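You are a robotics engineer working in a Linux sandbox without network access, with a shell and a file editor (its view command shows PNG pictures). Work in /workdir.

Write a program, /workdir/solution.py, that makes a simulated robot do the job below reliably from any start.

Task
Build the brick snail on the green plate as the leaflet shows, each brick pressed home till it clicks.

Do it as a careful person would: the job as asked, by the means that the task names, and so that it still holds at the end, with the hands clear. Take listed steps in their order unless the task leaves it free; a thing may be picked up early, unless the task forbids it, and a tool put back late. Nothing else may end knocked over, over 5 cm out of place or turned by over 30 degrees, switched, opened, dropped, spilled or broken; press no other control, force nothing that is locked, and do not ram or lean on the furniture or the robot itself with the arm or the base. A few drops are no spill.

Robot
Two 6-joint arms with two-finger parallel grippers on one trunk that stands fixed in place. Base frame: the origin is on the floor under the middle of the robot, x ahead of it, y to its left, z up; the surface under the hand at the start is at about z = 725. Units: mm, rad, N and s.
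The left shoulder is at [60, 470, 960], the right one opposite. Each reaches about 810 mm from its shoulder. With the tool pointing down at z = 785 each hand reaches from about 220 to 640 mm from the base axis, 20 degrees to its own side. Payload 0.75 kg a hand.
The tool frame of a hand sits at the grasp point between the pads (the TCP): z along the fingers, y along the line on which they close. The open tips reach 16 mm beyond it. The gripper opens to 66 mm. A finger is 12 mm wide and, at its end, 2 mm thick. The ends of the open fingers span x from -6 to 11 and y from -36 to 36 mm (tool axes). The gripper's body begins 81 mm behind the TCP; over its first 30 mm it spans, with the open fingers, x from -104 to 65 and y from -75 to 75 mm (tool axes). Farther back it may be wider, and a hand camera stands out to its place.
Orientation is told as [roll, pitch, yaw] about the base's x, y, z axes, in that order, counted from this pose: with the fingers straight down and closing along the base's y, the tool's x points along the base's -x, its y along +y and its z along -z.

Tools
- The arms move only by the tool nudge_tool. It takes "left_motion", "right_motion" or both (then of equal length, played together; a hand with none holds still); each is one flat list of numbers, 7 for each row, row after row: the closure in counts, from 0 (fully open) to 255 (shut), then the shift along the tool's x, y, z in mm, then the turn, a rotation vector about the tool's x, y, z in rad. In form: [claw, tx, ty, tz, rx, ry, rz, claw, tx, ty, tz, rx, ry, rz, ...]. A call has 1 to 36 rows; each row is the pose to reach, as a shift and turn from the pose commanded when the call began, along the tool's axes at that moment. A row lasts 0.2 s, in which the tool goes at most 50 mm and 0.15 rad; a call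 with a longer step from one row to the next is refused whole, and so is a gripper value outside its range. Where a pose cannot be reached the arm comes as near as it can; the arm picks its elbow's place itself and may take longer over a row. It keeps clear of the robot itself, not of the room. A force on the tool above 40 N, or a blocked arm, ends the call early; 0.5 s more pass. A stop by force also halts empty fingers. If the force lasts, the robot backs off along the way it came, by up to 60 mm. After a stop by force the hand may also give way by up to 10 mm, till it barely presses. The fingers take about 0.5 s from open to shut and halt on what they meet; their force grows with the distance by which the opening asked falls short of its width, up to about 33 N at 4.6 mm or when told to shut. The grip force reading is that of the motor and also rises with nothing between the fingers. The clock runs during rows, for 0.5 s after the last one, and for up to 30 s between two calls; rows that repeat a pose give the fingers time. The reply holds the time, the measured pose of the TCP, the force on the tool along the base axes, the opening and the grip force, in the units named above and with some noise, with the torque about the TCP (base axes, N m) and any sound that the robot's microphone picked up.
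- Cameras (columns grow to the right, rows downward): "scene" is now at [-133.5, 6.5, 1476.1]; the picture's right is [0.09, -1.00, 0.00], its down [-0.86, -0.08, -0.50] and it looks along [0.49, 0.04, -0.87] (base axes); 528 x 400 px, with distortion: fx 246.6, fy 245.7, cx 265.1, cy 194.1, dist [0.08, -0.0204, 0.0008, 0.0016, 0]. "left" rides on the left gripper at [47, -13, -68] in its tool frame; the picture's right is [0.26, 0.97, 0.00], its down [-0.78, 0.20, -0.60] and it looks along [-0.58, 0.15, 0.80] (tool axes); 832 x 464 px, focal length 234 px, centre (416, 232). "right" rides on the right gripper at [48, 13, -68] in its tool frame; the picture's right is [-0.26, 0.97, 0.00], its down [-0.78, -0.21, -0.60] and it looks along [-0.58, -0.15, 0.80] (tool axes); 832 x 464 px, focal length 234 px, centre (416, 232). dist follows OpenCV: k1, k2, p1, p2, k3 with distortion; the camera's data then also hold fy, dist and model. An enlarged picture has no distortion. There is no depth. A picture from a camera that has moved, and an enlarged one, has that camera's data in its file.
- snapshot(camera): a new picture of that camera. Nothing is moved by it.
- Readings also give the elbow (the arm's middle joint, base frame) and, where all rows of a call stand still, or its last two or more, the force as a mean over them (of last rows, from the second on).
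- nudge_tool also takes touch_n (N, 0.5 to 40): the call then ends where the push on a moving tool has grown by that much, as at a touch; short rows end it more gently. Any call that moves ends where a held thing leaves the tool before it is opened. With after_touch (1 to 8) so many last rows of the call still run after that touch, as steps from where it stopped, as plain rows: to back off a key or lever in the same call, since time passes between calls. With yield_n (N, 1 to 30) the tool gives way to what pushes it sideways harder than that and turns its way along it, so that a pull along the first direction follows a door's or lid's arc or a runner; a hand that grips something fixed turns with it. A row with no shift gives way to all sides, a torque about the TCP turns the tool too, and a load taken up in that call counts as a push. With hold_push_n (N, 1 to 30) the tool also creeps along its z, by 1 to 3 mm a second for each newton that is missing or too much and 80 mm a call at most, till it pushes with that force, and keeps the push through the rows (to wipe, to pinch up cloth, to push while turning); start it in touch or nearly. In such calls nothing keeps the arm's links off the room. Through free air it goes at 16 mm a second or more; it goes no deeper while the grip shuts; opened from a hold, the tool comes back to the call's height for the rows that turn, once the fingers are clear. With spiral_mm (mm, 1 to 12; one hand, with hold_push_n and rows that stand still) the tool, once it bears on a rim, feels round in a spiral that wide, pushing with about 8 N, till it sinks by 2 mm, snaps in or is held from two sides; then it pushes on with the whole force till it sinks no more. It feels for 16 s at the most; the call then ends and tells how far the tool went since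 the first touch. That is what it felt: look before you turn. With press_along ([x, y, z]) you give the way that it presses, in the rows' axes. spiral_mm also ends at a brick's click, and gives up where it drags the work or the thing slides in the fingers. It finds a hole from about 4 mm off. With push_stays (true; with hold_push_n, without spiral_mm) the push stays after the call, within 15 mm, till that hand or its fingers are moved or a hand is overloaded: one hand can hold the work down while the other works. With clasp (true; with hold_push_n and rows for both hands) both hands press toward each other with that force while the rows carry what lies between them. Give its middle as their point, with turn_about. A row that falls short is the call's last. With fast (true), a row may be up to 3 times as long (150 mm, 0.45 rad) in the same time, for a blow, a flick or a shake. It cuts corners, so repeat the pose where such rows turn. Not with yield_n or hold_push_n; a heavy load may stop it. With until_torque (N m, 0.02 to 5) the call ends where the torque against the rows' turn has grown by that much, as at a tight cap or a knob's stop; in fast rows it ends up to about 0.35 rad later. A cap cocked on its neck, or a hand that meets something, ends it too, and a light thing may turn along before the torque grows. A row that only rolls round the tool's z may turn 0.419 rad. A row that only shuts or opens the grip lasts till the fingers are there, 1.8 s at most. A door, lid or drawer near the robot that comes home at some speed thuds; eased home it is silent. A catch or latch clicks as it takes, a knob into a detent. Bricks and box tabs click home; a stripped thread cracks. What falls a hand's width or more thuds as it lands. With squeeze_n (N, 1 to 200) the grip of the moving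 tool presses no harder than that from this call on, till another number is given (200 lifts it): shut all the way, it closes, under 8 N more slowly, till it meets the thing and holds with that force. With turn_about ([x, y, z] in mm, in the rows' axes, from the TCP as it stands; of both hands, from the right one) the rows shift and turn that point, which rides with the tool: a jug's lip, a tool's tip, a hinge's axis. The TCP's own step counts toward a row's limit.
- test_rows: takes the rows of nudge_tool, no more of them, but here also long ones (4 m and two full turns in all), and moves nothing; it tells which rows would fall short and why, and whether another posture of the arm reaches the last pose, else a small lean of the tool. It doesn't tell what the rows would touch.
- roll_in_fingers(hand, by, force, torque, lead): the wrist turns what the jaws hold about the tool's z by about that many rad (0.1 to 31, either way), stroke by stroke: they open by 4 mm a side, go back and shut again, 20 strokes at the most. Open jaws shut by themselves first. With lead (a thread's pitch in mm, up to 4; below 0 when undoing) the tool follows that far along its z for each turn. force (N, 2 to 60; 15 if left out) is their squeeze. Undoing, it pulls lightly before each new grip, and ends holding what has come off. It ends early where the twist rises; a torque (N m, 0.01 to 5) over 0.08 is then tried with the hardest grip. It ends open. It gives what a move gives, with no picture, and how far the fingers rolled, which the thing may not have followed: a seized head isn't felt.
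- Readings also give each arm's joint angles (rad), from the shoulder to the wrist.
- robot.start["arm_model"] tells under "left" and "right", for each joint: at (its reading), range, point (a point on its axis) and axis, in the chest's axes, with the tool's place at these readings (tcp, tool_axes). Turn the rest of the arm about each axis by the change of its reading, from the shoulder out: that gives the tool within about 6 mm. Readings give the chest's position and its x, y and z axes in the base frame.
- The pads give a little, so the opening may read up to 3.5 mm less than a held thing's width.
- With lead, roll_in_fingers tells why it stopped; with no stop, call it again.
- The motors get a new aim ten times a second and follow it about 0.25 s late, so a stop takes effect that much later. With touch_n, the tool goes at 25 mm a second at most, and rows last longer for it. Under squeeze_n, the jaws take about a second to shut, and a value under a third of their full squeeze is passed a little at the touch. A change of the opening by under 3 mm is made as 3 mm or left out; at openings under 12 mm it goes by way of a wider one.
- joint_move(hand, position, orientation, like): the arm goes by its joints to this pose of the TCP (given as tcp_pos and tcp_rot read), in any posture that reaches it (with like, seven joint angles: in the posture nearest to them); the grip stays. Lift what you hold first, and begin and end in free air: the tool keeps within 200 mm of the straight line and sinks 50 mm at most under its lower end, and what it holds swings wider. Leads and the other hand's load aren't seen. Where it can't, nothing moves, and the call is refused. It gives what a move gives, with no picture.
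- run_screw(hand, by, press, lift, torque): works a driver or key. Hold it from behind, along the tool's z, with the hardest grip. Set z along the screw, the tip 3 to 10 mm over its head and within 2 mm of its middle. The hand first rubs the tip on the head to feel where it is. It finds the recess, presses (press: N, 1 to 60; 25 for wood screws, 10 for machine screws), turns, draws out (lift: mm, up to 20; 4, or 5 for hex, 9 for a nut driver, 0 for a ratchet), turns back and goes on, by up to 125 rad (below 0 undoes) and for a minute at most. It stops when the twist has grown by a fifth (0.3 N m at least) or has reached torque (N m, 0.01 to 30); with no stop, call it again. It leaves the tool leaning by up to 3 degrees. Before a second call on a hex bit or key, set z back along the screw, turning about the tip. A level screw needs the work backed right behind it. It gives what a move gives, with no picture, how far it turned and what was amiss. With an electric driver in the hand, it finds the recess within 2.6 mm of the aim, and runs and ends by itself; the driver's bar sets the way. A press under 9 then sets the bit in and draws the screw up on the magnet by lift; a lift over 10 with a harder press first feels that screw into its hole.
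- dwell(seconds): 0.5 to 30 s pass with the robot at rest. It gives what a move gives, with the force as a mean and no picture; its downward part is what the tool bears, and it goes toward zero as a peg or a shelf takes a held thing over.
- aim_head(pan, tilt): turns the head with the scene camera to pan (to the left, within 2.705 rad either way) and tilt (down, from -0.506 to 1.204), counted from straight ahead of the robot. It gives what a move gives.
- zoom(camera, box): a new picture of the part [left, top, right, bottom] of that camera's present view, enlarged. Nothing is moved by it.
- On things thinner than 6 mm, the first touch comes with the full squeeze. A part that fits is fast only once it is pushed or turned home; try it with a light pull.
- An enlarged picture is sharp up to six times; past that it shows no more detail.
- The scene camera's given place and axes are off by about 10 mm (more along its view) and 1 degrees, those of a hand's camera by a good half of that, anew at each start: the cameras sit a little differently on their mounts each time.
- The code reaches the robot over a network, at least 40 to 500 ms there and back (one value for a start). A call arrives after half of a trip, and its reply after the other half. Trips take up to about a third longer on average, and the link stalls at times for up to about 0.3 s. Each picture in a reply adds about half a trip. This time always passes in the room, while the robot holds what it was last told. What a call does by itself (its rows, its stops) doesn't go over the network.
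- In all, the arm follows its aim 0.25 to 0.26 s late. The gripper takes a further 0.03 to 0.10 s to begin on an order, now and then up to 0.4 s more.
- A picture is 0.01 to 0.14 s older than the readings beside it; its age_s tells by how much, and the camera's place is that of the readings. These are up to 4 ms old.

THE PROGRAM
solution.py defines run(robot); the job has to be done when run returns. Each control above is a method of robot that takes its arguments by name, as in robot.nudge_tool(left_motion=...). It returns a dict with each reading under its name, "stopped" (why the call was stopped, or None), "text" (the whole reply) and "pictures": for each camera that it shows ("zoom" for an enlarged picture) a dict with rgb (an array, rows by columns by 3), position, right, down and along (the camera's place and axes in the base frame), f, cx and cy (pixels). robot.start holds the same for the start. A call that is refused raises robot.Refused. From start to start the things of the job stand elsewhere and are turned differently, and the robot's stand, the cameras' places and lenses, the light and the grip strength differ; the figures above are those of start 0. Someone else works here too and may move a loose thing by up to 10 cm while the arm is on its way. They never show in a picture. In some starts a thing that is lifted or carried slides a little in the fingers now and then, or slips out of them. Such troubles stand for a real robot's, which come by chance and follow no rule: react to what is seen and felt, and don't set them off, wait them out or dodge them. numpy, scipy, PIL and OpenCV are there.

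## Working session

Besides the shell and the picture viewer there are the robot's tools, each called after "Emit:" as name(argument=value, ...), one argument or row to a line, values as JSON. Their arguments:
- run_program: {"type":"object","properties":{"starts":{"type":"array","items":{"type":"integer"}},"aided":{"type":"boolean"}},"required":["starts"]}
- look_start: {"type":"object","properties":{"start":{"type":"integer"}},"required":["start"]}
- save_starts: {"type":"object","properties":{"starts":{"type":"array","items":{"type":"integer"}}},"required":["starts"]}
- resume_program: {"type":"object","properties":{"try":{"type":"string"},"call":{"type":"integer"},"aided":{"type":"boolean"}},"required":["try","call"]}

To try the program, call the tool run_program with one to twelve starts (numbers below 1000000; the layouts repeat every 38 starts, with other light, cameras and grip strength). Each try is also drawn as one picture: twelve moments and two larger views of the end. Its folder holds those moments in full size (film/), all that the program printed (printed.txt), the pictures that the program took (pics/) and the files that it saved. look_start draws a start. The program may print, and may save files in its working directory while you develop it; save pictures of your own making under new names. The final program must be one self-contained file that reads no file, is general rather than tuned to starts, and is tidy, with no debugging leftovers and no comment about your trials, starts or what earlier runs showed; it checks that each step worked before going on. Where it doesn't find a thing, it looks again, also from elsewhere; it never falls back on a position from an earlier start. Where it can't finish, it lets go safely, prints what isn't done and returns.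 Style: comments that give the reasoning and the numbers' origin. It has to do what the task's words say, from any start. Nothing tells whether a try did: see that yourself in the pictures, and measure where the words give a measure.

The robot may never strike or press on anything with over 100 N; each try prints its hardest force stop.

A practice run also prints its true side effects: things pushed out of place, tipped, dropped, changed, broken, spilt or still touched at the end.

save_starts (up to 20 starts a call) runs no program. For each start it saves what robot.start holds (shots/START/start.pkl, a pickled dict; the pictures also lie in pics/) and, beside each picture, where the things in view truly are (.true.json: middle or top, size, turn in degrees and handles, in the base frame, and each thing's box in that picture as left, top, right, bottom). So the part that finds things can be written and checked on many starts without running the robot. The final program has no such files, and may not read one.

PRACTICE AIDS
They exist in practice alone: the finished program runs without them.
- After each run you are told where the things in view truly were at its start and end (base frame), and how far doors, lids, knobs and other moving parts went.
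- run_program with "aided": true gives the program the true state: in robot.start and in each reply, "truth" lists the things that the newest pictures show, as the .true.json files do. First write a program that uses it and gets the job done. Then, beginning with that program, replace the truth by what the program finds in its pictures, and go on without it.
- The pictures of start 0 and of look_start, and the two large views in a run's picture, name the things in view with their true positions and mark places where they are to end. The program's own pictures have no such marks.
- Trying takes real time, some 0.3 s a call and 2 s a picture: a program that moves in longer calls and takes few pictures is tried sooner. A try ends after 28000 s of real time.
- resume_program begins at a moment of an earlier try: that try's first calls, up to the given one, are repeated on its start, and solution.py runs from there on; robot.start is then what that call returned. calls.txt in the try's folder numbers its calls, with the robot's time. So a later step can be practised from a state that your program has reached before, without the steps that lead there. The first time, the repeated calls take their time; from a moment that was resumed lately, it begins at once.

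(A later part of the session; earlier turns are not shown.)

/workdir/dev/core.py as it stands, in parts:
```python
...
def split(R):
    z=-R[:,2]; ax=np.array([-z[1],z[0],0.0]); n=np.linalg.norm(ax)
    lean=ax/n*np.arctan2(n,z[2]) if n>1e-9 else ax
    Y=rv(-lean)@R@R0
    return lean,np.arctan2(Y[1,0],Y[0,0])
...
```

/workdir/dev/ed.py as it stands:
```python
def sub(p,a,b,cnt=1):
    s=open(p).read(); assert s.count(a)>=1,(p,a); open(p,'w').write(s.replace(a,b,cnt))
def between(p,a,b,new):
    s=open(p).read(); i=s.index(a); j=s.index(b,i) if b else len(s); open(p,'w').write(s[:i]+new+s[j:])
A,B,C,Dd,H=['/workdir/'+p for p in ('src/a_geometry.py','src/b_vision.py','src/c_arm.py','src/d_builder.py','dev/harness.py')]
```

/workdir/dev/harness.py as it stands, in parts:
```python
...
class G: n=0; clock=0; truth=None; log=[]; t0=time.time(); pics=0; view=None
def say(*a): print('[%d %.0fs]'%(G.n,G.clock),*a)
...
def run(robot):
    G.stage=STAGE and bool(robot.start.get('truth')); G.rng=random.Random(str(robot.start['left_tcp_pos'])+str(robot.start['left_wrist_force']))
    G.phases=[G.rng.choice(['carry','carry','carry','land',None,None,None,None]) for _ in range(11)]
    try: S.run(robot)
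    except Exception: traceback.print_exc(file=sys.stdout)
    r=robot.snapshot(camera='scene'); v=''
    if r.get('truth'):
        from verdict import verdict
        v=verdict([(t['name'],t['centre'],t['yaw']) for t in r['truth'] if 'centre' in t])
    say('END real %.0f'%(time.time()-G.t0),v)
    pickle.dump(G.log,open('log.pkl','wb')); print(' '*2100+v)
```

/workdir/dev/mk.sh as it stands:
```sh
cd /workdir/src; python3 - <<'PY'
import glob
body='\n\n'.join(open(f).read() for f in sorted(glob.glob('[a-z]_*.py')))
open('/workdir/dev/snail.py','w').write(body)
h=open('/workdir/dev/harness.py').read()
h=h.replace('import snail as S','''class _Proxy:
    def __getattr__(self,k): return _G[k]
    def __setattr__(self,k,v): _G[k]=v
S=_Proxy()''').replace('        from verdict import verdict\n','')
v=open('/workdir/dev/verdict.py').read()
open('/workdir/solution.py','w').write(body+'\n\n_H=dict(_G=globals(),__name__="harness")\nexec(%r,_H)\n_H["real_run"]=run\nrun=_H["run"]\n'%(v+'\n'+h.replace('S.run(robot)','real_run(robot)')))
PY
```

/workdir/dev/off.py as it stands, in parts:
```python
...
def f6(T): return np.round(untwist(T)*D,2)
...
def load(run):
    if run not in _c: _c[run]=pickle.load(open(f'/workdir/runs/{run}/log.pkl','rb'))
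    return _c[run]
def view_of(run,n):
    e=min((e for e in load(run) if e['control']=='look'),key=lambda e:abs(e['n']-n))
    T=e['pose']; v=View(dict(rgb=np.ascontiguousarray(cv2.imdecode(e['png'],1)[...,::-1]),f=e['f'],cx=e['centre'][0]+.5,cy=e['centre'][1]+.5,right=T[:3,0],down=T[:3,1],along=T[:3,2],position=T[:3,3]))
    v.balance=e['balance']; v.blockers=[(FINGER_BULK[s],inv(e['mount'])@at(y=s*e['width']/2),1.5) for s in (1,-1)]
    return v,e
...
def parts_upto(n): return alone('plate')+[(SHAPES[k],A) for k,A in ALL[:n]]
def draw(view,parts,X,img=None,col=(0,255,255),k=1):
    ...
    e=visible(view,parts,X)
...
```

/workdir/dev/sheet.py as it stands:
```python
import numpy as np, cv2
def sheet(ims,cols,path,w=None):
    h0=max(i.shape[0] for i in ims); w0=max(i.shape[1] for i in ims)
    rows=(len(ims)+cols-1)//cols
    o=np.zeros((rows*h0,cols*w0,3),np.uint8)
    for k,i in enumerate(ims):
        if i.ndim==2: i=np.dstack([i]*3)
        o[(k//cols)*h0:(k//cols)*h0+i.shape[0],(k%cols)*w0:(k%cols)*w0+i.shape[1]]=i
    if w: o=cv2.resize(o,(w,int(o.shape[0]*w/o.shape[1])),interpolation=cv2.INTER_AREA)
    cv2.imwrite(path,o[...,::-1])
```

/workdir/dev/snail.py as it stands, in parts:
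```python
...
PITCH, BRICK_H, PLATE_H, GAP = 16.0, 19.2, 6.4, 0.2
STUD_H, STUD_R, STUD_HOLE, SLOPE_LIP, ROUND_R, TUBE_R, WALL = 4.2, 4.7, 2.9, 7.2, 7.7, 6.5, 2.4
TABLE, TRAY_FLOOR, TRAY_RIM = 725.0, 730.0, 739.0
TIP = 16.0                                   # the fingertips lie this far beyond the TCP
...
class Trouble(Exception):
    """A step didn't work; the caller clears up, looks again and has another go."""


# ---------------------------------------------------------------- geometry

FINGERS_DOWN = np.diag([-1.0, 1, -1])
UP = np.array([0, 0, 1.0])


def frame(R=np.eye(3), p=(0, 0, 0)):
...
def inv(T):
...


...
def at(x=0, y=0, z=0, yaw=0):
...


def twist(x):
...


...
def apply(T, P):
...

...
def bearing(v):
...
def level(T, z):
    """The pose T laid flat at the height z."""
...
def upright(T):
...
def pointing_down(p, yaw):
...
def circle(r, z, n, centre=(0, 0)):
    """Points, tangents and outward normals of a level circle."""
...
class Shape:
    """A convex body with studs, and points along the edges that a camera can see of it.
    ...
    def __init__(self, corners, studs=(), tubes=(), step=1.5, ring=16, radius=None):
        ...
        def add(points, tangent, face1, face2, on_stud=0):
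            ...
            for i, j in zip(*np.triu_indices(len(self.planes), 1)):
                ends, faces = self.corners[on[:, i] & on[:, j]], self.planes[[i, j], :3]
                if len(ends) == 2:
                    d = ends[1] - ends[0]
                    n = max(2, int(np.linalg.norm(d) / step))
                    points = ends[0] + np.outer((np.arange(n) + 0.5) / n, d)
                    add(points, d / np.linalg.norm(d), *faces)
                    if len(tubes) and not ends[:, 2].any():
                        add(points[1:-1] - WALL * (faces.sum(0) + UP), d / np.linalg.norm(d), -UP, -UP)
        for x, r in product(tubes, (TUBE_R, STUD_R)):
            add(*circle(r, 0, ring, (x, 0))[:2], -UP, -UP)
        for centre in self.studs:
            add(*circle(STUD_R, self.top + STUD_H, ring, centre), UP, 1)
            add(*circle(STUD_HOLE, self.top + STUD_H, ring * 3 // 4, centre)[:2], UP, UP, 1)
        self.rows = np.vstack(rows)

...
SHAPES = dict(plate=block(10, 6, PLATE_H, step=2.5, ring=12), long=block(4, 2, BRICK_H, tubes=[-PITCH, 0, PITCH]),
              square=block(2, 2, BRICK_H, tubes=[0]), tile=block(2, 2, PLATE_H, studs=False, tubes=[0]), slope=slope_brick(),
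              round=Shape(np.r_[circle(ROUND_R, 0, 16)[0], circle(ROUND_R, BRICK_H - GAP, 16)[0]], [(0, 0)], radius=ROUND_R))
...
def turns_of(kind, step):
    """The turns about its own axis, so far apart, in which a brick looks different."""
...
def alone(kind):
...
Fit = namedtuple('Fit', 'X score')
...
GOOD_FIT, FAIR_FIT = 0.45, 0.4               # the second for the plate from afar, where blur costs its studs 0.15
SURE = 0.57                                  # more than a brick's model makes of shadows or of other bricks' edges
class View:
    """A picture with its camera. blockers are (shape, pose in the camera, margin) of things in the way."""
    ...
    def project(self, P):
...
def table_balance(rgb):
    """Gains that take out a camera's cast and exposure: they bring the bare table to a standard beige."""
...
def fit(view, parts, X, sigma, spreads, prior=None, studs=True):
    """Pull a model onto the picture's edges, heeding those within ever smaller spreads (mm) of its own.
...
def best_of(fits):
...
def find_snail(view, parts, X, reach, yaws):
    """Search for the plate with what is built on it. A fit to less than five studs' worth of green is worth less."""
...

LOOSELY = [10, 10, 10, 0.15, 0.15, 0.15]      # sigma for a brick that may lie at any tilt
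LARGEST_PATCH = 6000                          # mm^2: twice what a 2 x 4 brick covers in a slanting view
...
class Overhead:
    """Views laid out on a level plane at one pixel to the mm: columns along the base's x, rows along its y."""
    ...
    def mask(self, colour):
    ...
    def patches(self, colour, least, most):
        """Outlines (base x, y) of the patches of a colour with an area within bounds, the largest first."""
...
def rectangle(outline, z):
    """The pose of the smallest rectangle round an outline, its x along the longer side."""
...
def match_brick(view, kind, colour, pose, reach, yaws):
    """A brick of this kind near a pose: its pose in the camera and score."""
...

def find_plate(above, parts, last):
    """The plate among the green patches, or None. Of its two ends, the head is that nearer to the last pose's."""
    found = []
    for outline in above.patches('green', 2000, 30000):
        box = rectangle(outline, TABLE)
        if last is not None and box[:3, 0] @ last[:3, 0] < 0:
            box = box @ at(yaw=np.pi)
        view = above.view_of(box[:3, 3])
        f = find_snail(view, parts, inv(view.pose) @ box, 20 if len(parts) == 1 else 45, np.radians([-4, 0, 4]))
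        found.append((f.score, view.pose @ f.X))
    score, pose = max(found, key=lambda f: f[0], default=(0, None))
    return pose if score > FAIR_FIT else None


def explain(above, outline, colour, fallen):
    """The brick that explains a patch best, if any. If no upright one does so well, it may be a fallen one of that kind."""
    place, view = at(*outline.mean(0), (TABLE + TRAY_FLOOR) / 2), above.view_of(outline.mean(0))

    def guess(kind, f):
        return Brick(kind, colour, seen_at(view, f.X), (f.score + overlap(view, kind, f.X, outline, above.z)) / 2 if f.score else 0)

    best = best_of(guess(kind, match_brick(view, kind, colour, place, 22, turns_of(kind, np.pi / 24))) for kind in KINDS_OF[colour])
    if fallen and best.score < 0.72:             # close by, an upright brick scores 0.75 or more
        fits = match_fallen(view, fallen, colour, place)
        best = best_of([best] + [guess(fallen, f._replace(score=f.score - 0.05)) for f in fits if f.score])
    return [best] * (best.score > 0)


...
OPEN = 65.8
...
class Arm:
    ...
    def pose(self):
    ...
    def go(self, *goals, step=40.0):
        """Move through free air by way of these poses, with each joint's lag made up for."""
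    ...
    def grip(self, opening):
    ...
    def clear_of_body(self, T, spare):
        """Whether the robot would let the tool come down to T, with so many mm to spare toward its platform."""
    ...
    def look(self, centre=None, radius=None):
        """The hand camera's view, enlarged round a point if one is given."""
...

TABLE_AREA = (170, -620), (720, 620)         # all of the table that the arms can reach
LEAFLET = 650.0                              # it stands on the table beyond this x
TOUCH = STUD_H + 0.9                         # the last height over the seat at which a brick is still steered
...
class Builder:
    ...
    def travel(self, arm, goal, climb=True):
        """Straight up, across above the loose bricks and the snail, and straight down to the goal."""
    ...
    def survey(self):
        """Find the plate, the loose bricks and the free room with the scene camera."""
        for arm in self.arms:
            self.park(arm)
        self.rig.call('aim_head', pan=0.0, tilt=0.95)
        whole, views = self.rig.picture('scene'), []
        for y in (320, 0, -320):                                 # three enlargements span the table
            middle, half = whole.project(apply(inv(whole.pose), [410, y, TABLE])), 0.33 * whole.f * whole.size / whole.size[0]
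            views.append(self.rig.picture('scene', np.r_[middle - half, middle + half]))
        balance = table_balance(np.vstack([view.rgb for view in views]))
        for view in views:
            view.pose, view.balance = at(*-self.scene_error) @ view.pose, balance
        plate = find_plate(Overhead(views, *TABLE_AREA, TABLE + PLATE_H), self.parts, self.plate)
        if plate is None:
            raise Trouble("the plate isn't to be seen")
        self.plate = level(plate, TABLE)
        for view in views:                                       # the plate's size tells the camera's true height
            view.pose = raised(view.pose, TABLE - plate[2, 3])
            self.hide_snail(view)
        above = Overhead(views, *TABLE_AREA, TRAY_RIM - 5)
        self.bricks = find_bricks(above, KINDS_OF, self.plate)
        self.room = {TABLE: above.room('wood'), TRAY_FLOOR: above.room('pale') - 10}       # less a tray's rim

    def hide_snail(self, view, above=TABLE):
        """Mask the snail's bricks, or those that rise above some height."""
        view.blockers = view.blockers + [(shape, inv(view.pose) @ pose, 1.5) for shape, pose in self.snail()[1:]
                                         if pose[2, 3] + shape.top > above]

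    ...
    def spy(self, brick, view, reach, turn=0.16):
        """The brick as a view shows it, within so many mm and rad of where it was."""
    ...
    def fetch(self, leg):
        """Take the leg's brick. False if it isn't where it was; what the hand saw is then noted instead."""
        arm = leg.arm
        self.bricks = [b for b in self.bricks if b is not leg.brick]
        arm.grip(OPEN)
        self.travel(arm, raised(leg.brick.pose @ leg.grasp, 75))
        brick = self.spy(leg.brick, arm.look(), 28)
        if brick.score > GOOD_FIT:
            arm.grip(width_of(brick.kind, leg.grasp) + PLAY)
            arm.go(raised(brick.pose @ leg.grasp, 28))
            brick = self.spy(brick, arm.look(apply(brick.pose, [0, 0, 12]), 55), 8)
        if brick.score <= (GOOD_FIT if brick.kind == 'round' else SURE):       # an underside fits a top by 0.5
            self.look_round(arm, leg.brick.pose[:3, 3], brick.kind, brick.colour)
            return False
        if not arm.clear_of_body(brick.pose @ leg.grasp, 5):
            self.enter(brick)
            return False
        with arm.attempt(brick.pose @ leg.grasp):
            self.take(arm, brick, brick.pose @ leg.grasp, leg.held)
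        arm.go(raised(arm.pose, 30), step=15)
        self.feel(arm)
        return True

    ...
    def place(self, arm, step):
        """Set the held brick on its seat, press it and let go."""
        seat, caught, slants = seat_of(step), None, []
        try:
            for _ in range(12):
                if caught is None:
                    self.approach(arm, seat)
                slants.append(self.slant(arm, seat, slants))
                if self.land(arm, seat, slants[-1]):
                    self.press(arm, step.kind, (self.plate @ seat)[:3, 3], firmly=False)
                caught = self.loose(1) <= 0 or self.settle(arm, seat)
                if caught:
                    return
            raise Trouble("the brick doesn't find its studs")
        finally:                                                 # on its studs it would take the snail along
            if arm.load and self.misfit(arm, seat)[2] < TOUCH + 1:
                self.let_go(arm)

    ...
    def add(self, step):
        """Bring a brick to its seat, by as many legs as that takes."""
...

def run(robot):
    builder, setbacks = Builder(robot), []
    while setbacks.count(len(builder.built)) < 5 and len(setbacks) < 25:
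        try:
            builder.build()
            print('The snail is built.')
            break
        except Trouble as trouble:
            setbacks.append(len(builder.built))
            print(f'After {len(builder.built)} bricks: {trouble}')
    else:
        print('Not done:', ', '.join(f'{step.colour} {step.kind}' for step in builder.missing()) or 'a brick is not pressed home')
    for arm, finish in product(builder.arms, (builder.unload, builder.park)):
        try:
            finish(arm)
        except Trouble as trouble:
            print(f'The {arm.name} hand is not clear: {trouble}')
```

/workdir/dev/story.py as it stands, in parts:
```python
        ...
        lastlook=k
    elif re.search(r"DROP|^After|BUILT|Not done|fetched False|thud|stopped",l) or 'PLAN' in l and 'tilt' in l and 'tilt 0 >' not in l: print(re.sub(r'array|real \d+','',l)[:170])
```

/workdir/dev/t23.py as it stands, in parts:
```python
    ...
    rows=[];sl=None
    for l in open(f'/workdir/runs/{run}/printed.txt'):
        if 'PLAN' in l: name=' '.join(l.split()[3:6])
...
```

View /workdir/pics/show.png

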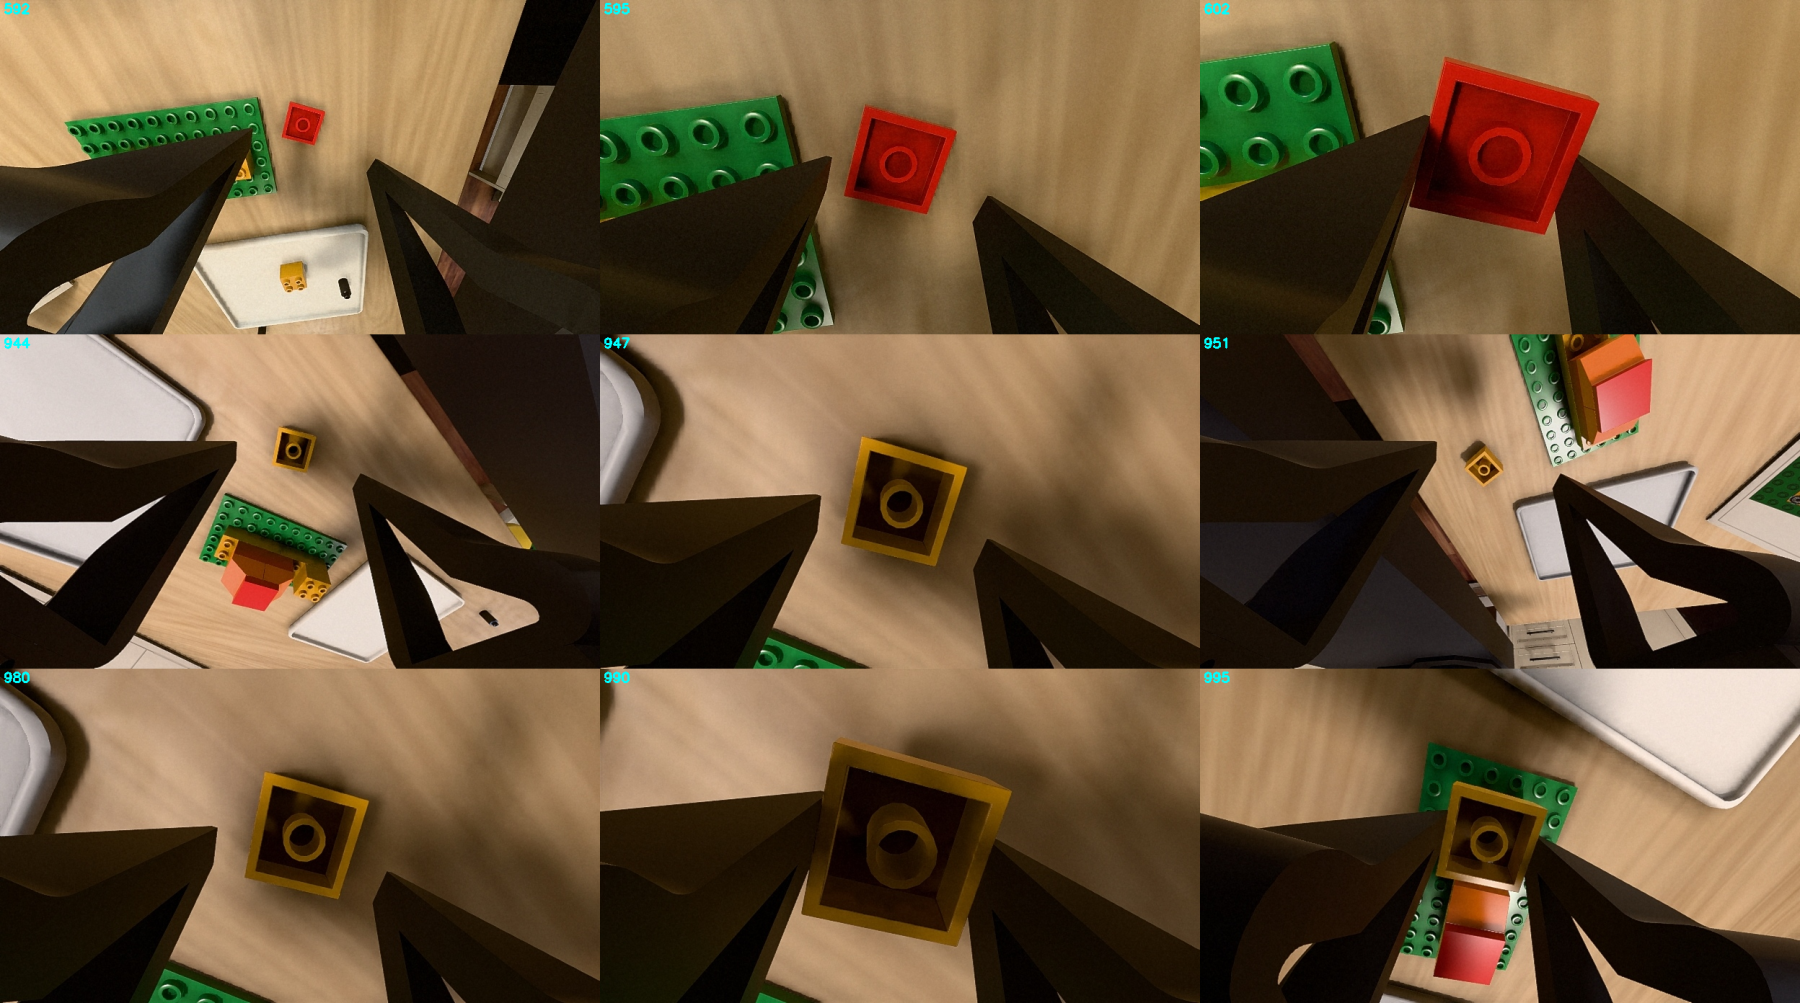

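```bash
cd /workdir/dev && nproc && cat > t37.py <<'E'
from off import *
import re,glob,sys
from multiprocessing import Pool
def job(run):
    out=[];kind=None;k=0
    for l in open(f'/workdir/runs/{run}/printed.txt'):
        m=re.match(r'\[(\d+) \d+s\] PLAN (\w+) (\w+) \w+ cost',l)
        if m: kind,col=m[2],m[3]; k=0; fallen='tilt' in l and 'tilt 0 >' not in l
        m=re.match(r'\[(\d+) \d+s\]   spy ([\d.]+)',l)
        if m and kind in('long','square','tile','round') and not fallen:
            k+=1
            v,e=view_of(run,int(m[1])); T=e['pose']@inv(e['mount']); p=apply(T,[0,0,TIP])-[0,0,(75 if k==1 else 28)+(1.2 if kind=='tile' else 9)]
            f=match_brick(v,kind,col,at(*p),20,turns_of(kind,np.pi/30))
            if f.score<.45: continue
            g=fit(v,alone(kind),f.X@at(z=SHAPES[kind].top)@twist([0,0,0,np.pi,0,0]),[4,4,4,.02,.02,.05],(1,.7,.5,.3,.25))
            out.append((kind,k,run,int(m[1]),round(f.score,2),round(g.score,2)))
    return out
runs=[r.split('/')[-1] for r in sorted(glob.glob('/workdir/runs/01[6-9]_*'))]
with Pool(4) as P: R=sum(P.map(job,runs),[])
for kind in('long','square','tile','round'):
  for k in(1,2):
    r=sorted([x for x in R if x[0]==kind and x[1]==k],key=lambda x:x[4]-x[5])
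    print(kind,k,len(r),'max flipped',sorted(x[5] for x in r)[-14:])
    print('   ',[(x[2][1:].replace('start',''),*x[3:]) for x in r[:12]])
E
time python3 t37.py
```

```text
2
long 1 153 max flipped [0.49, 0.49, 0.5, 0.5, 0.5, 0.5, 0.5, 0.51, 0.52, 0.59, 0.63, 0.64, 0.64, 0.7]
    [('17_6', 841, 0.49, 0.7), ('17_10', 644, 0.46, 0.64), ('17_6', 47, 0.46, 0.64), ('17_10', 670, 0.46, 0.63), ('17_10', 177, 0.46, 0.59), ('17_14', 47, 0.45, 0.42), ('17_12', 49, 0.55, 0.46), ('19_14', 131, 0.53, 0.44), ('16_44', 128, 0.55, 0.45), ('16_42', 60, 0.47, 0.36), ('17_8', 101, 0.49, 0.33), ('16_43', 84, 0.5, 0.33)]
long 2 153 max flipped [0.54, 0.54, 0.55, 0.55, 0.55, 0.55, 0.55, 0.67, 0.68, 0.69, 0.69, 0.73, 0.73, 0.73]
    [('17_10', 647, 0.46, 0.69), ('17_10', 673, 0.46, 0.68), ('17_6', 812, 0.51, 0.73), ('17_10', 544, 0.53, 0.73), ('17_6', 429, 0.54, 0.73), ('17_10', 180, 0.51, 0.69), ('17_6', 50, 0.53, 0.67), ('19_4', 59, 0.47, 0.48), ('16_41', 70, 0.53, 0.31), ('19_2', 198, 0.79, 0.55), ('19_8', 144, 0.69, 0.43), ('19_0', 230, 0.83, 0.55)]
square 1 73 max flipped [0.55, 0.55, 0.55, 0.55, 0.56, 0.56, 0.56, 0.56, 0.58, 0.59, 0.59, 0.6, 0.62, 0.65]
    [('19_14', 966, 0.5, 0.6), ('19_14', 1629, 0.55, 0.65), ('19_14', 944, 0.5, 0.59), ('19_14', 1252, 0.54, 0.62), ('19_14', 955, 0.51, 0.58), ('19_14', 977, 0.52, 0.59), ('19_14', 1606, 0.54, 0.52), ('18_52', 377, 0.51, 0.44), ('19_8', 537, 0.53, 0.43), ('19_4', 494, 0.59, 0.48), ('19_14', 892, 0.61, 0.49), ('18_50', 397, 0.62, 0.49)]
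square 2 72 max flipped [0.59, 0.59, 0.59, 0.6, 0.6, 0.6, 0.6, 0.6, 0.6, 0.61, 0.61, 0.64, 0.65, 0.66]
    [('19_14', 1609, 0.58, 0.66), ('19_14', 1255, 0.57, 0.64), ('19_14', 1632, 0.62, 0.65), ('19_14', 947, 0.56, 0.57), ('19_14', 958, 0.56, 0.56), ('19_14', 969, 0.56, 0.56), ('19_14', 980, 0.56, 0.56), ('18_50', 442, 0.8, 0.6), ('18_38', 449, 0.82, 0.61), ('19_4', 497, 0.77, 0.56), ('18_45', 374, 0.81, 0.6), ('18_47', 465, 0.81, 0.6)]
tile 1 43 max flipped [0.43, 0.44, 0.44, 0.45, 0.46, 0.46, 0.46, 0.48, 0.49, 0.49, 0.49, 0.67, 0.7, 0.7]
    [('19_2', 1149, 0.79, 0.7), ('19_2', 877, 0.82, 0.7), ('19_2', 592, 0.85, 0.67), ('16_38', 391, 0.68, 0.38), ('16_42', 266, 0.65, 0.35), ('19_4', 373, 0.7, 0.39), ('19_14', 428, 0.69, 0.37), ('19_8', 486, 0.65, 0.33), ('16_43', 328, 0.67, 0.35), ('16_40', 389, 0.73, 0.4), ('16_41', 286, 0.73, 0.4), ('18_47', 410, 0.69, 0.36)]
tile 2 43 max flipped [0.52, 0.52, 0.52, 0.52, 0.52, 0.52, 0.52, 0.53, 0.53, 0.53, 0.55, 0.61, 0.68, 0.71]
    [('19_2', 595, 0.78, 0.61), ('19_2', 880, 0.9, 0.68), ('19_2', 1152, 0.93, 0.71), ('16_41', 289, 0.69, 0.45), ('19_4', 376, 0.89, 0.53), ('18_52', 313, 0.9, 0.52), ('19_14', 761, 0.89, 0.51), ('19_8', 489, 0.87, 0.49), ('16_39', 272, 0.88, 0.49), ('18_41', 303, 0.91, 0.52), ('18_45', 301, 0.89, 0.5), ('18_50', 340, 0.91, 0.52)]
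round 1 64 max flipped [0.77, 0.77, 0.77, 0.77, 0.78, 0.78, 0.78, 0.78, 0.79, 0.79, 0.79, 0.8, 0.8, 0.81]
    [('16_44', 493, 0.56, 0.71), ('16_43', 459, 0.63, 0.77), ('18_50', 572, 0.56, 0.67), ('19_4', 610, 0.68, 0.79), ('19_8', 634, 0.65, 0.75), ('16_43', 495, 0.65, 0.74), ('18_41', 567, 0.67, 0.76), ('18_52', 533, 0.66, 0.75), ('19_12', 813, 0.68, 0.77), ('16_42', 482, 0.71, 0.79), ('16_44', 590, 0.61, 0.69), ('18_45', 452, 0.67, 0.75)]
round 2 64 max flipped [0.83, 0.84, 0.84, 0.84, 0.84, 0.85, 0.85, 0.86, 0.86, 0.86, 0.86, 0.87, 0.87, 0.87]
    [('19_12', 816, 0.62, 0.73), ('16_44', 593, 0.77, 0.85), ('18_41', 501, 0.71, 0.78), ('18_45', 433, 0.75, 0.81), ('18_50', 599, 0.71, 0.77), ('18_50', 676, 0.69, 0.75), ('18_51', 391, 0.76, 0.82), ('19_0', 953, 0.8, 0.86), ('16_38', 559, 0.73, 0.78), ('18_38', 508, 0.72, 0.77), ('18_38', 566, 0.76, 0.81), ('19_4', 613, 0.82, 0.87)]
real	1m19.266s
user	2m30.723s
sys	0m4.220s
```

```bash
cd /workdir/dev && cat > t38.py <<'E'
from off import *
from scipy.ndimage import map_coordinates
ims=[]
for run,n,kind,col in [('019_start2',602,'tile','red'),('019_start14',990,'square','yellow'),('017_start6',429,'long','yellow')]:
    v,e=view_of(run,n); T=e['pose']@inv(e['mount'])
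    if e['load']: X=inv(e['mount'])@e['load'][2]
    else:
        p=apply(T,[0,0,TIP])-[0,0,37]; X=match_brick(v,kind,col,at(*p),20,turns_of(kind,np.pi/30)).X
    s=SHAPES[kind]; bare=Shape(s.corners)
    X=fit(v,[(bare,np.eye(4))],X,[4,4,4,.02,.02,.05],(1.5,1,.7,.5,.3,.25)).X
    x,y=np.meshgrid(np.arange(-35,35,.08),np.arange(-19,19,.08))
    uv=v.project(apply(X,np.dstack([x,y,np.full(x.shape,s.top)]))).astype(np.float32)
    im=cv2.remap((255*(v.rgb/255.)**.6).astype(np.uint8),uv,None,cv2.INTER_CUBIC)
    c=lambda a,b:(int((a+35)/.08),int((b+19)/.08))
    for r in (4.7,6.5): cv2.circle(im,c(0,0),int(r/.08),(0,255,255),1)
    for w in (0,2.4): cv2.rectangle(im,c(*-(s.half-w)),c(*(s.half-w)),(0,255,255),1)
    ims.append(im)
sheet(ims,2,'/workdir/pics/show.png',1750)
E
python3 t38.py
```

```text
(no output)
```

View /workdir/pics/show.png

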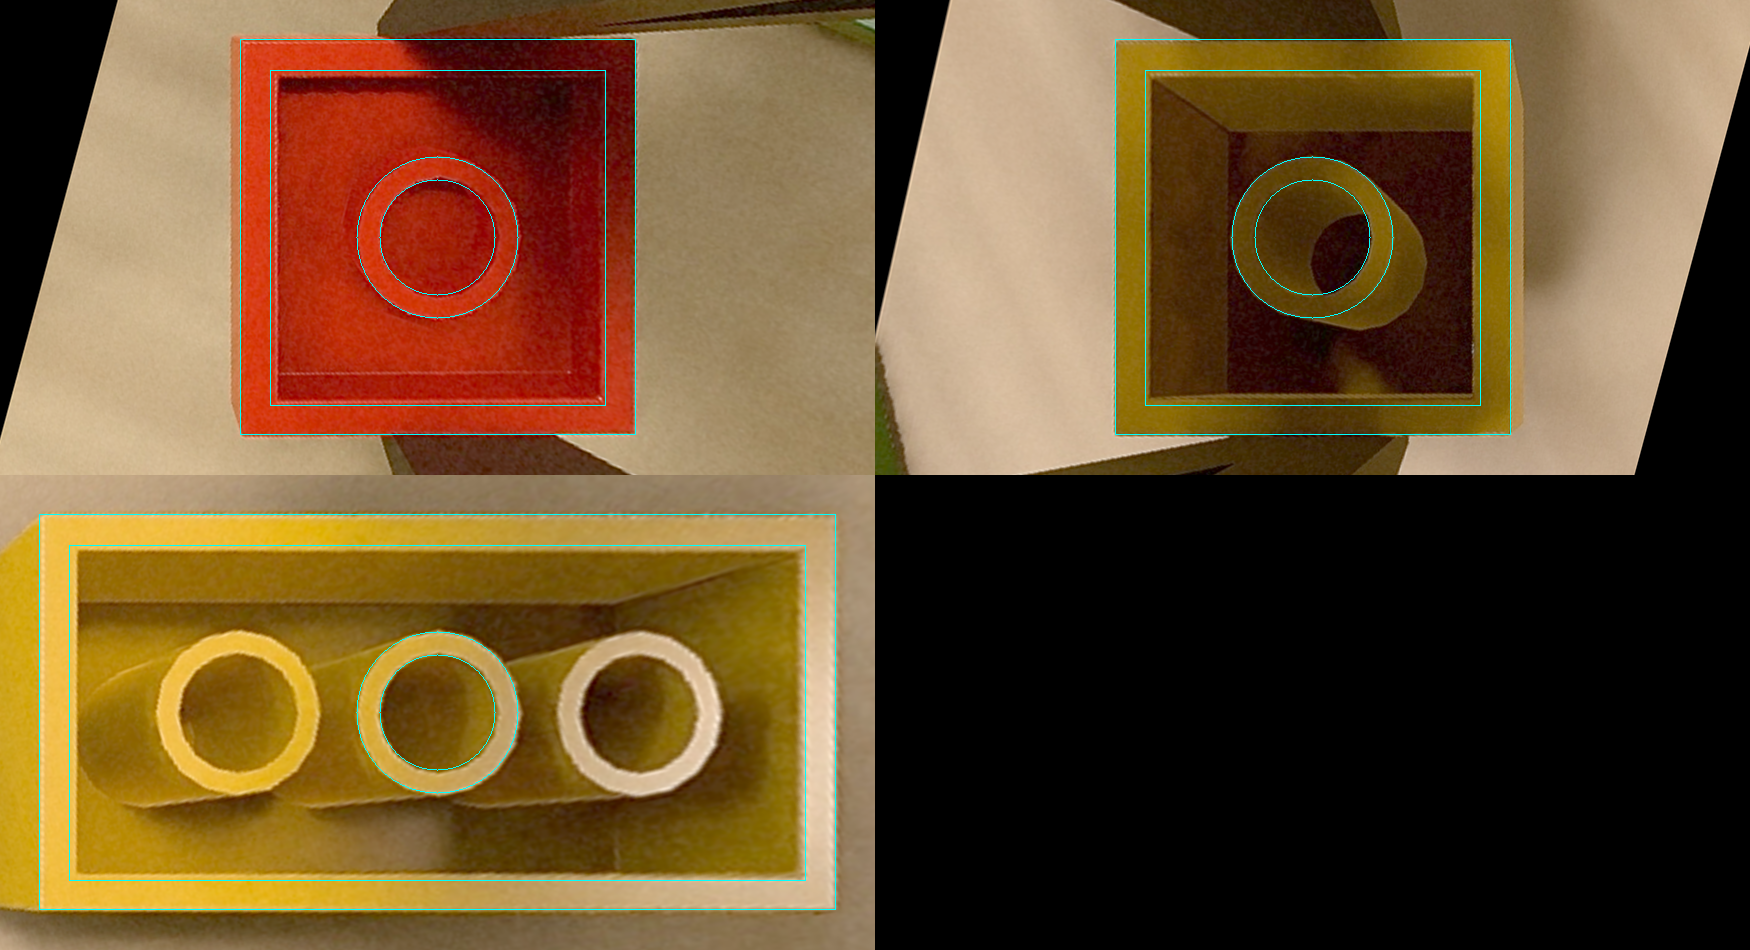

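```bash
cd /workdir/dev && python3 - <<'E'
from ed import *
sub(A,"6.5, 2.4","6.5, 3.0")
sub(A,"add(points[1:-1] - WALL","add(points[2:-2] - WALL")
E
sh mk.sh; sed -i "s/'tile','round') and/'tile') and/; s/for kind in('long','square','tile','round')/for kind in('long','square','tile')/" t37.py; python3 t37.py
```

```text
long 1 153 max flipped [0.53, 0.53, 0.53, 0.53, 0.54, 0.54, 0.54, 0.54, 0.55, 0.84, 0.85, 0.85, 0.87, 0.93]
    [('17_6', 841, 0.49, 0.93), ('17_10', 644, 0.46, 0.87), ('17_10', 177, 0.46, 0.85), ('17_10', 670, 0.46, 0.85), ('17_6', 47, 0.46, 0.84), ('17_14', 47, 0.45, 0.45), ('16_42', 60, 0.47, 0.41), ('17_12', 49, 0.55, 0.49), ('19_14', 131, 0.53, 0.47), ('16_44', 128, 0.55, 0.48), ('16_43', 84, 0.5, 0.36), ('19_8', 63, 0.51, 0.37)]
long 2 153 max flipped [0.56, 0.56, 0.57, 0.57, 0.57, 0.57, 0.58, 0.92, 0.92, 0.92, 0.93, 0.93, 0.94, 0.96]
    [('17_10', 647, 0.46, 0.93), ('17_10', 673, 0.46, 0.92), ('17_10', 180, 0.51, 0.94), ('17_10', 544, 0.53, 0.96), ('17_6', 812, 0.51, 0.92), ('17_6', 50, 0.53, 0.92), ('17_6', 429, 0.54, 0.93), ('19_4', 59, 0.47, 0.49), ('16_41', 70, 0.53, 0.32), ('19_2', 198, 0.79, 0.57), ('19_8', 144, 0.69, 0.44), ('19_2', 223, 0.83, 0.58)]
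square 1 73 max flipped [0.61, 0.61, 0.62, 0.62, 0.62, 0.63, 0.63, 0.67, 0.8, 0.81, 0.81, 0.87, 0.88, 0.89]
    [('19_14', 944, 0.5, 0.87), ('19_14', 1252, 0.54, 0.88), ('19_14', 1629, 0.55, 0.89), ('19_14', 966, 0.5, 0.81), ('19_14', 955, 0.51, 0.8), ('19_14', 977, 0.52, 0.81), ('19_14', 1606, 0.54, 0.67), ('18_52', 377, 0.51, 0.49), ('18_50', 397, 0.62, 0.56), ('19_4', 494, 0.59, 0.52), ('19_8', 537, 0.53, 0.46), ('18_41', 441, 0.7, 0.62)]
square 2 72 max flipped [0.63, 0.63, 0.63, 0.63, 0.63, 0.64, 0.66, 0.87, 0.89, 0.92, 0.92, 0.93, 0.94, 0.94]
    [('19_14', 947, 0.56, 0.94), ('19_14', 980, 0.56, 0.94), ('19_14', 958, 0.56, 0.93), ('19_14', 969, 0.56, 0.92), ('19_14', 1255, 0.57, 0.89), ('19_14', 1632, 0.62, 0.92), ('19_14', 1609, 0.58, 0.87), ('18_45', 374, 0.81, 0.63), ('18_47', 465, 0.81, 0.63), ('16_44', 417, 0.83, 0.64), ('18_38', 449, 0.82, 0.63), ('18_51', 315, 0.85, 0.66)]
tile 1 43 max flipped [0.46, 0.46, 0.47, 0.47, 0.48, 0.48, 0.48, 0.5, 0.51, 0.51, 0.51, 0.85, 0.87, 0.89]
    [('19_2', 1149, 0.79, 0.85), ('19_2', 877, 0.82, 0.87), ('19_2', 592, 0.85, 0.89), ('16_38', 391, 0.68, 0.4), ('16_42', 266, 0.65, 0.37), ('19_8', 486, 0.65, 0.36), ('19_4', 373, 0.7, 0.4), ('16_43', 328, 0.67, 0.37), ('18_47', 410, 0.69, 0.38), ('19_14', 428, 0.69, 0.38), ('16_40', 389, 0.73, 0.42), ('18_38', 364, 0.72, 0.41)]
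tile 2 43 max flipped [0.53, 0.53, 0.53, 0.53, 0.54, 0.54, 0.54, 0.54, 0.54, 0.55, 0.56, 0.85, 0.91, 0.91]
    [('19_2', 595, 0.78, 0.85), ('19_2', 880, 0.9, 0.91), ('19_2', 1152, 0.93, 0.91), ('16_41', 289, 0.69, 0.41), ('19_4', 376, 0.89, 0.54), ('16_39', 272, 0.88, 0.51), ('18_52', 313, 0.9, 0.53), ('19_14', 761, 0.89, 0.52), ('19_2', 542, 0.9, 0.53), ('19_2', 566, 0.91, 0.54), ('19_8', 489, 0.87, 0.5), ('16_40', 392, 0.9, 0.52)]
```

```bash
cd /workdir && tail -22 runs/019_start6/printed.txt | cut -c1-260; ls runs/019_start6/pics | tail -12
```

```text
[534 764s]   fetched True 30.5 0.81 [ 1.   0.1  0.2  0.5  0.  -0.1]
[536 768s]   feel 0.82 slope [ 0.1 -0.  -3.9 -0.2 -0.7  0.1]
[544 780s] TEST right hand would fall short: row 8, 9, 10 (row 8: joint 6 at its end (1 is at the shoulder); short by 14.0 mm 
[545 780s] TEST right hand would fall short: row 8, 9, 10 (row 8: joint 6 at its end (1 is at the shoulder); short by 13.0 mm 
[546 780s] PLAN slope orange right cost 6.6 at [276. -12. 725.] lean [ 0. -0.] yaw 0 spot None real 1237
[548 785s]   spy 0.78 [-3.1 -1.5 -0.6  0.   0.  -0.3]
[551 789s]   spy 0.85 [-0.7 -0.1 -0.1  0.   0.  -0. ]
[561 800s]   feel 0.82 slope [ 0.8 -0.1  1.6  0.1 -0.5 -0. ]
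[561 800s]   fetched True 30.5 0.85 [ 0.8 -0.1  1.6  0.1 -0.5 -0. ]
[561 800s] DROP carry slope [450. -35. 834.] row 14 of 17
After 4 bricks: the brick has left the fingers
[562 805s] TRUTH at trouble [('left', array([ 296.,  471., 1001.]), 45.5), ('right', array([454., -28., 836.]), 0.0)]
After 4 bricks: the plate isn't to be seen
[575 820s] TRUTH at trouble [('left', array([ 301.,  471., 1003.]), 65.5), ('right', array([ 299., -469., 1001.]), 65.5)]
After 4 bricks: the plate isn't to be seen
[580 829s] TRUTH at trouble [('left', array([ 301.,  471., 1003.]), 65.5), ('right', array([ 299., -469., 1001.]), 65.5)]
After 4 bricks: the plate isn't to be seen
[585 838s] TRUTH at trouble [('left', array([ 301.,  471., 1003.]), 65.5), ('right', array([ 299., -469., 1001.]), 65.5)]
After 4 bricks: the plate isn't to be seen
Not done: orange slope, red tile, yellow square, yellow square, black round, black round
[590 845s] END real 1355 WRONG [('orange', 0, 0), ('red two-by-two', -16, 0), ('yellow two-by-two', 48, 0), ('yellow two-by-two', 48, 0), ('black', 56, -8), ('black', 56, 8)]
                                                                                                                                                                                                                                                                    
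632_zoom.json
632_zoom.png
634_scene.json
634_scene.png
635_zoom.json
635_zoom.png
636_zoom.json
636_zoom.png
637_zoom.json
637_zoom.png
638_scene.json
638_scene.png
```

```bash
cd /workdir/dev && ls ../runs/019_start6/pics | grep png | tail -28 | tr '\n' ' '; grep SURVEY ../runs/019_start6/printed.txt | cut -c1-90; grep "sight" ../runs/019_start6/printed.txt | tail -1; cat > t39.py <<'E'
from off import *
import json,sys
from PIL import Image
def pic(run,n):
    d=json.load(open(f'/workdir/runs/{run}/pics/{n}_zoom.json')); d['rgb']=np.array(Image.open(f'/workdir/runs/{run}/pics/{n}_zoom.png').convert('RGB')); return d
d=pic('019_start6',635); print({k:v for k,v in d.items() if k!='rgb'})
E
python3 t39.py
```

```text
553_zoom.png 555_zoom.png 558_zoom.png 566_zoom.png 570_left.png 573_zoom.png 580_zoom.png 582_zoom.png 594_right.png 597_zoom.png 608_zoom.png 619_scene.png 620_zoom.png 621_zoom.png 622_zoom.png 624_scene.png 625_zoom.png 626_zoom.png 627_zoom.png 629_scene.png 630_zoom.png 631_zoom.png 632_zoom.png 634_scene.png 635_zoom.png 636_zoom.png 637_zoom.png 638_scene.png [7 7s] SURVEY [387.6 -79.  725.    0.    0.   86.1] [('loy', 328, 312, 727, 0.76), ('loy',
[22 37s] SURVEY [378.4 -62.8 725.    0.    0.   86.1] [('loy', 319, 328, 727, 0.75), ('loy
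[47 77s] SURVEY [ 470.7  -51.5  725.    -0.    -0.  -101. ] [('loy', 410, -167, 727, 0.61)
[351 498s] SURVEY [ 461.1  -51.1  725.    -0.    -0.  -100.3] [('sqy', 333, -385, 727, 0.7
[376 548s] SURVEY [ 461.   -51.   725.    -0.    -0.  -100.3] [('sqy', 333, -385, 727, 0.7
[513 733s]   sight 0.72 0.78 REL [ 0.59 -0.6   4.63 -0.4  -0.64 -0.31] F 4.0 plate [455.8 -52.7 724.7  -0.5  -0.3 -99.4] H [-2.2  0.1 26. ]
{'position': [-125.5, -0.1, 1484.1], 'right': [-0.0006, -1.0, 0.0], 'down': [-0.8132, 0.0004, -0.5819], 'along': [0.5819, -0.0003, -0.8132], 'f': 799.2, 'cx': 533.9, 'cy': 195.8, 'age_s': 0.118}
```

View /workdir/runs/019_start6/pics/636_zoom.png

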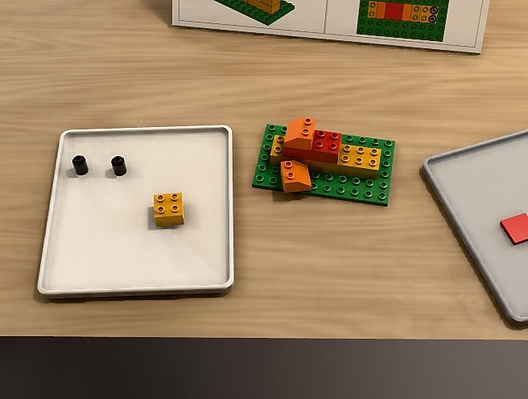

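```bash
cd /workdir/dev && cat > t39.py <<'E'
from off import *
import json,sys
from PIL import Image
def pic(run,n):
    d=json.load(open(f'/workdir/runs/{run}/pics/{n}_zoom.json')); d['rgb']=np.array(Image.open(f'/workdir/runs/{run}/pics/{n}_zoom.png').convert('RGB')); return d
views=[View(pic('019_start6',n)) for n in (635,636,637)]
bal=table_balance(np.vstack([v.rgb for v in views]))
for v in views: v.balance=bal; v.pose=at(-9,16,0)@v.pose
above=Overhead(views,*TABLE_AREA,TABLE+PLATE_H); parts=parts_upto(4); last=at(456,-52,725,np.radians(-99.4))
for o in above.patches('green',500,30000):
    box=rectangle(o,TABLE); print(cv2.contourArea(o),f6(box))
    if box[:3,0]@last[:3,0]<0: box=box@at(yaw=np.pi)
    v=above.view_of(box[:3,3]); f=find_snail(v,parts,inv(v.pose)@box,45,np.radians([-4,0,4])); print('  ',f.score,f6(v.pose@f.X))
v=above.view_of(last[:3,3]); f=find_snail(v,parts,inv(v.pose)@last,45,np.radians([-4,0,4])); print('  ',f.score,f6(v.pose@f.X))
sheet([draw(v,parts,f.X,k=3)[250:750,650:1300],cv2.resize(above.mask('green')[450:700,150:450]*255,None,fx=2,fy=2)[...,None].repeat(3,2)],2,'/workdir/pics/show.png',1300)
E
python3 t39.py
```

```text
17940.5 [574.5  577.5  725.     0.     0.   180.01]
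   0.08576328823139202 [611.49 581.34 736.19  -4.06   0.71 177.32]
4801.5 [445.97 -87.49 725.     0.     0.   170.  ]
   -0.46440268 [487.09 -91.82 712.8   -0.87   0.99  -4.68]
4190.0 [ 689.5  -172.    725.      0.      0.     90.01]
   0.31119006246901826 [ 713.66 -149.32  711.81  -11.12   13.92  -95.89]
1980.5 [462.81   7.36 725.     0.     0.   170.55]
   -0.35091117 [433.06  45.32 730.64   5.19   0.51  -4.28]
939.5 [705.5   17.5  725.     0.     0.    90.01]
   0.045976683 [767.97  56.67 714.04  -2.38   1.53 -96.27]
   0.6095127473022391 [ 456.9   -55.16  720.39   -0.33   -0.35 -100.6 ]
```

View /workdir/pics/show.png

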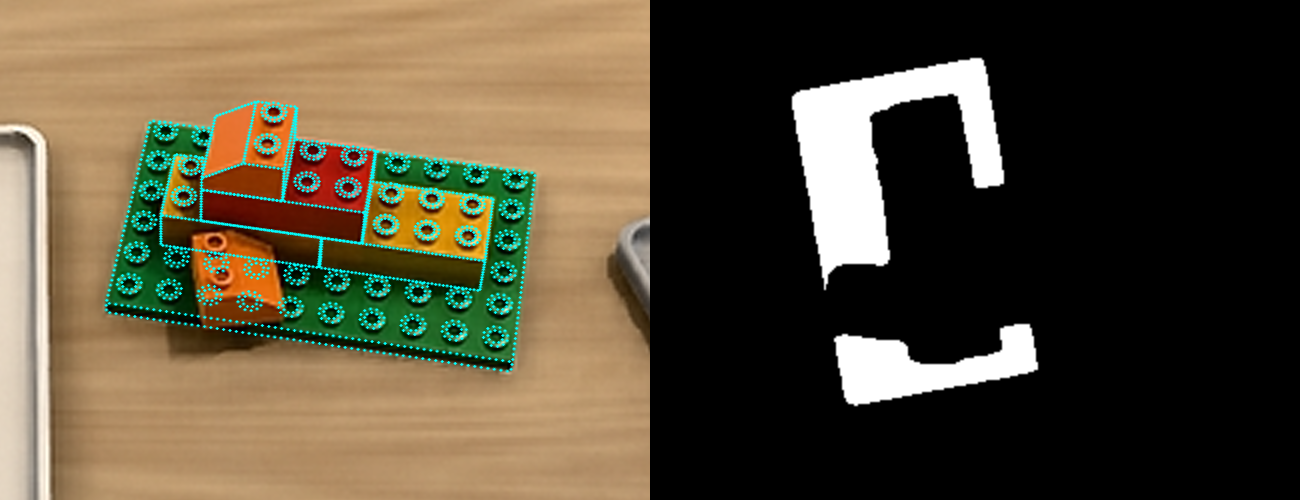

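```bash
cd /workdir/dev && python3 - <<'E'
from ed import *
between(B,'def find_plate(','def explain(','''def either_way_up(view, brick):
    """A block on its back has the outline of an upright one, but then its underside fits by 0.85 or more, not 0.65."""
    if brick.kind in ('slope', 'round') or not upright(brick.pose):
        return brick
    X = inv(view.pose) @ brick.pose @ twist([0, 0, SHAPES[brick.kind].top, np.pi, 0, 0])
    found = fit(view, alone(brick.kind), X, [4, 4, 4, 0.02, 0.02, 0.05], (1, 0.7, 0.5, 0.3, 0.25))
    return brick._replace(pose=view.pose @ found.X, score=found.score) if found.score > 0.75 else brick


def find_plate(views, parts, last):
    """The plate's pose among the green patches, or None.

    Bricks can cut its green into pieces, whose sides tell its turn only to a quarter; the last pose tells the rest."""
    above, found = Overhead(views, *TABLE_AREA, TABLE + PLATE_H), []
    boxes = [rectangle(outline, TABLE) for outline in above.patches('green', 2000, 30000)]
    if last is not None:
        boxes = [box @ at(yaw=np.round(bearing((inv(box) @ last)[:, 0]) / QUARTER) * QUARTER) for box in [*boxes, level(last, TABLE)]]
    for box in boxes:
        view = above.view_of(box[:3, 3])
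        f = find_snail(view, parts, inv(view.pose) @ box, 20 if len(parts) == 1 else 45, np.radians([-4, 0, 4]))
        found.append(Fit(view.pose @ f.X, f.score))
    return best_of(found).X if best_of(found).score > FAIR_FIT else None


''')
sub(Dd,"TABLE_AREA = (170, -620), (720, 620)         # all of the table that the arms can reach\n","")
sub(B,"LOOSELY = [","TABLE_AREA = (170, -620), (720, 620)          # all of the table that the arms can reach\nLOOSELY = [")
sub(A,"UP = np.array([0, 0, 1.0])\n","UP = np.array([0, 0, 1.0])\nQUARTER = np.pi / 2\n")
sub(Dd,'''        plate = find_plate(Overhead(views, *TABLE_AREA, TABLE + PLATE_H), self.parts, self.plate)
        if plate is None:
            raise Trouble("the plate isn't to be seen")
''','''        plate = find_plate(views, self.parts, self.plate)
        if plate is None:
            plate = self.seek_plate()
''')
sub(Dd,'''    def hide_snail(self''','''    def seek_plate(self):
        """Look for the plate with the hands. From 220 mm up, they see a strip of the table about 190 mm deep."""
        for arm, x in product(self.arms, (400, 300, 480)):
            arm.grip(OPEN)
            self.travel(arm, pointing_down([x, arm.shoulder[1] / 4, TABLE + 220], 0))
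            plate = find_plate([arm.look()], self.parts, self.plate)
            if plate is not None:
                return level(plate, TABLE)
        raise Trouble("the plate isn't to be seen")

    def hide_snail(self''')
sub(Dd,'''            brick = self.spy(brick, arm.look(apply(brick.pose, [0, 0, 12]), 55), 8)
        if brick.score <= (GOOD_FIT if brick.kind == 'round' else SURE):       # an underside fits a top by 0.5
''','''            view = arm.look(apply(brick.pose, [0, 0, 12]), 55)
            brick = either_way_up(view, self.spy(brick, view, 8))
        if brick.score <= (GOOD_FIT if brick.kind == 'round' else SURE):       # black on black shows few edges
''')
sub(Dd,"        if not arm.clear_of_body(brick.pose @ leg.grasp, 5):","        if upright(brick.pose) != upright(leg.brick.pose) or not arm.clear_of_body(brick.pose @ leg.grasp, 5):")
sub(Dd,'''            for _ in range(12):
                if caught is None:
''','''            for _ in range(12):
                if apply(inv(arm.load.pose), [0, 0, TIP])[2] < -2:            # the fingertips would land first
                    raise Trouble('the brick has slid too far up the fingers')
                if caught is None:
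''')
sub(Dd,"        except Trouble as trouble:\n            setbacks","        except MISHAPS as trouble:\n            setbacks")
sub(Dd,"        except Trouble as trouble:\n            print(f'The {arm","        except MISHAPS as trouble:\n            print(f'The {arm")
sub(A,'''has another go."""
''','''has another go."""


MISHAPS = Trouble, ValueError, cv2.error     # the last two come of a fit that has lost its picture
''')
sub(H,"def run(robot):\n","""oldfind=S.find_plate
def find_plate(views,*a):
    r=oldfind(views,*a)
    if G.stage and len(views)==3 and G.rng.random()<0.2: say('BLIND',None if r is None else f6(r)); return None
    if len(views)==1: say('SEEK',None if r is None else f6(r))
    return r
S.find_plate=find_plate
def run(robot):
""")
sub(H,"G.phases=[G.rng.choice(['carry','carry','carry','land',None,None,None,None]) for _ in range(11)]","G.phases=[G.rng.choice(['carry','carry','land']+[None]*(1 if i in(5,6,7) else 12)) for i in range(11)]")
E
sh mk.sh; python3 names.py; sed -i 's/^for o in above.patches.*/print(f6(find_plate(views,parts,last)),f6(find_plate(views,parts,at(70,-30,0,0)@last@at(yaw=.2)))); sys.exit()\n&/' t39.py; python3 t39.py
```

```text
undefined side in top
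longest line 149 lines 1672
[ 456.9   -55.16  720.39   -0.33   -0.35 -100.6 ] [ 456.91  -55.16  720.38   -0.34   -0.35 -100.61]
```

```bash
cd /workdir/dev && python3 - <<'E'
from ed import *
sub(B,"""        boxes = [box @ at(yaw=np.round(bearing((inv(box) @ last)[:, 0]) / QUARTER) * QUARTER) for box in [*boxes, level(last, TABLE)]]
""","""        turned = [box @ at(yaw=k * np.pi / 2) for box, k in product(boxes, range(4))]
        boxes = [level(last, TABLE)] + [box for box in turned if box[:3, 0] @ last[:3, 0] > 0]
""")
sub(B,"Bricks can cut its green into pieces, whose sides tell its turn only to a quarter; the last pose tells the rest.","Bricks can cut its green into pieces, which tell its turn only to a quarter. The last pose tells head from tail.")
sub(A,"QUARTER = np.pi / 2\n","")
E
sh mk.sh; python3 names.py; time python3 t39.py
```

```text
undefined side in top
longest line 149 lines 1672
[ 456.9   -55.16  720.39   -0.33   -0.35 -100.6 ] [ 456.91  -55.16  720.38   -0.34   -0.35 -100.61]
real	0m20.488s
user	0m20.425s
sys	0m0.253s
```

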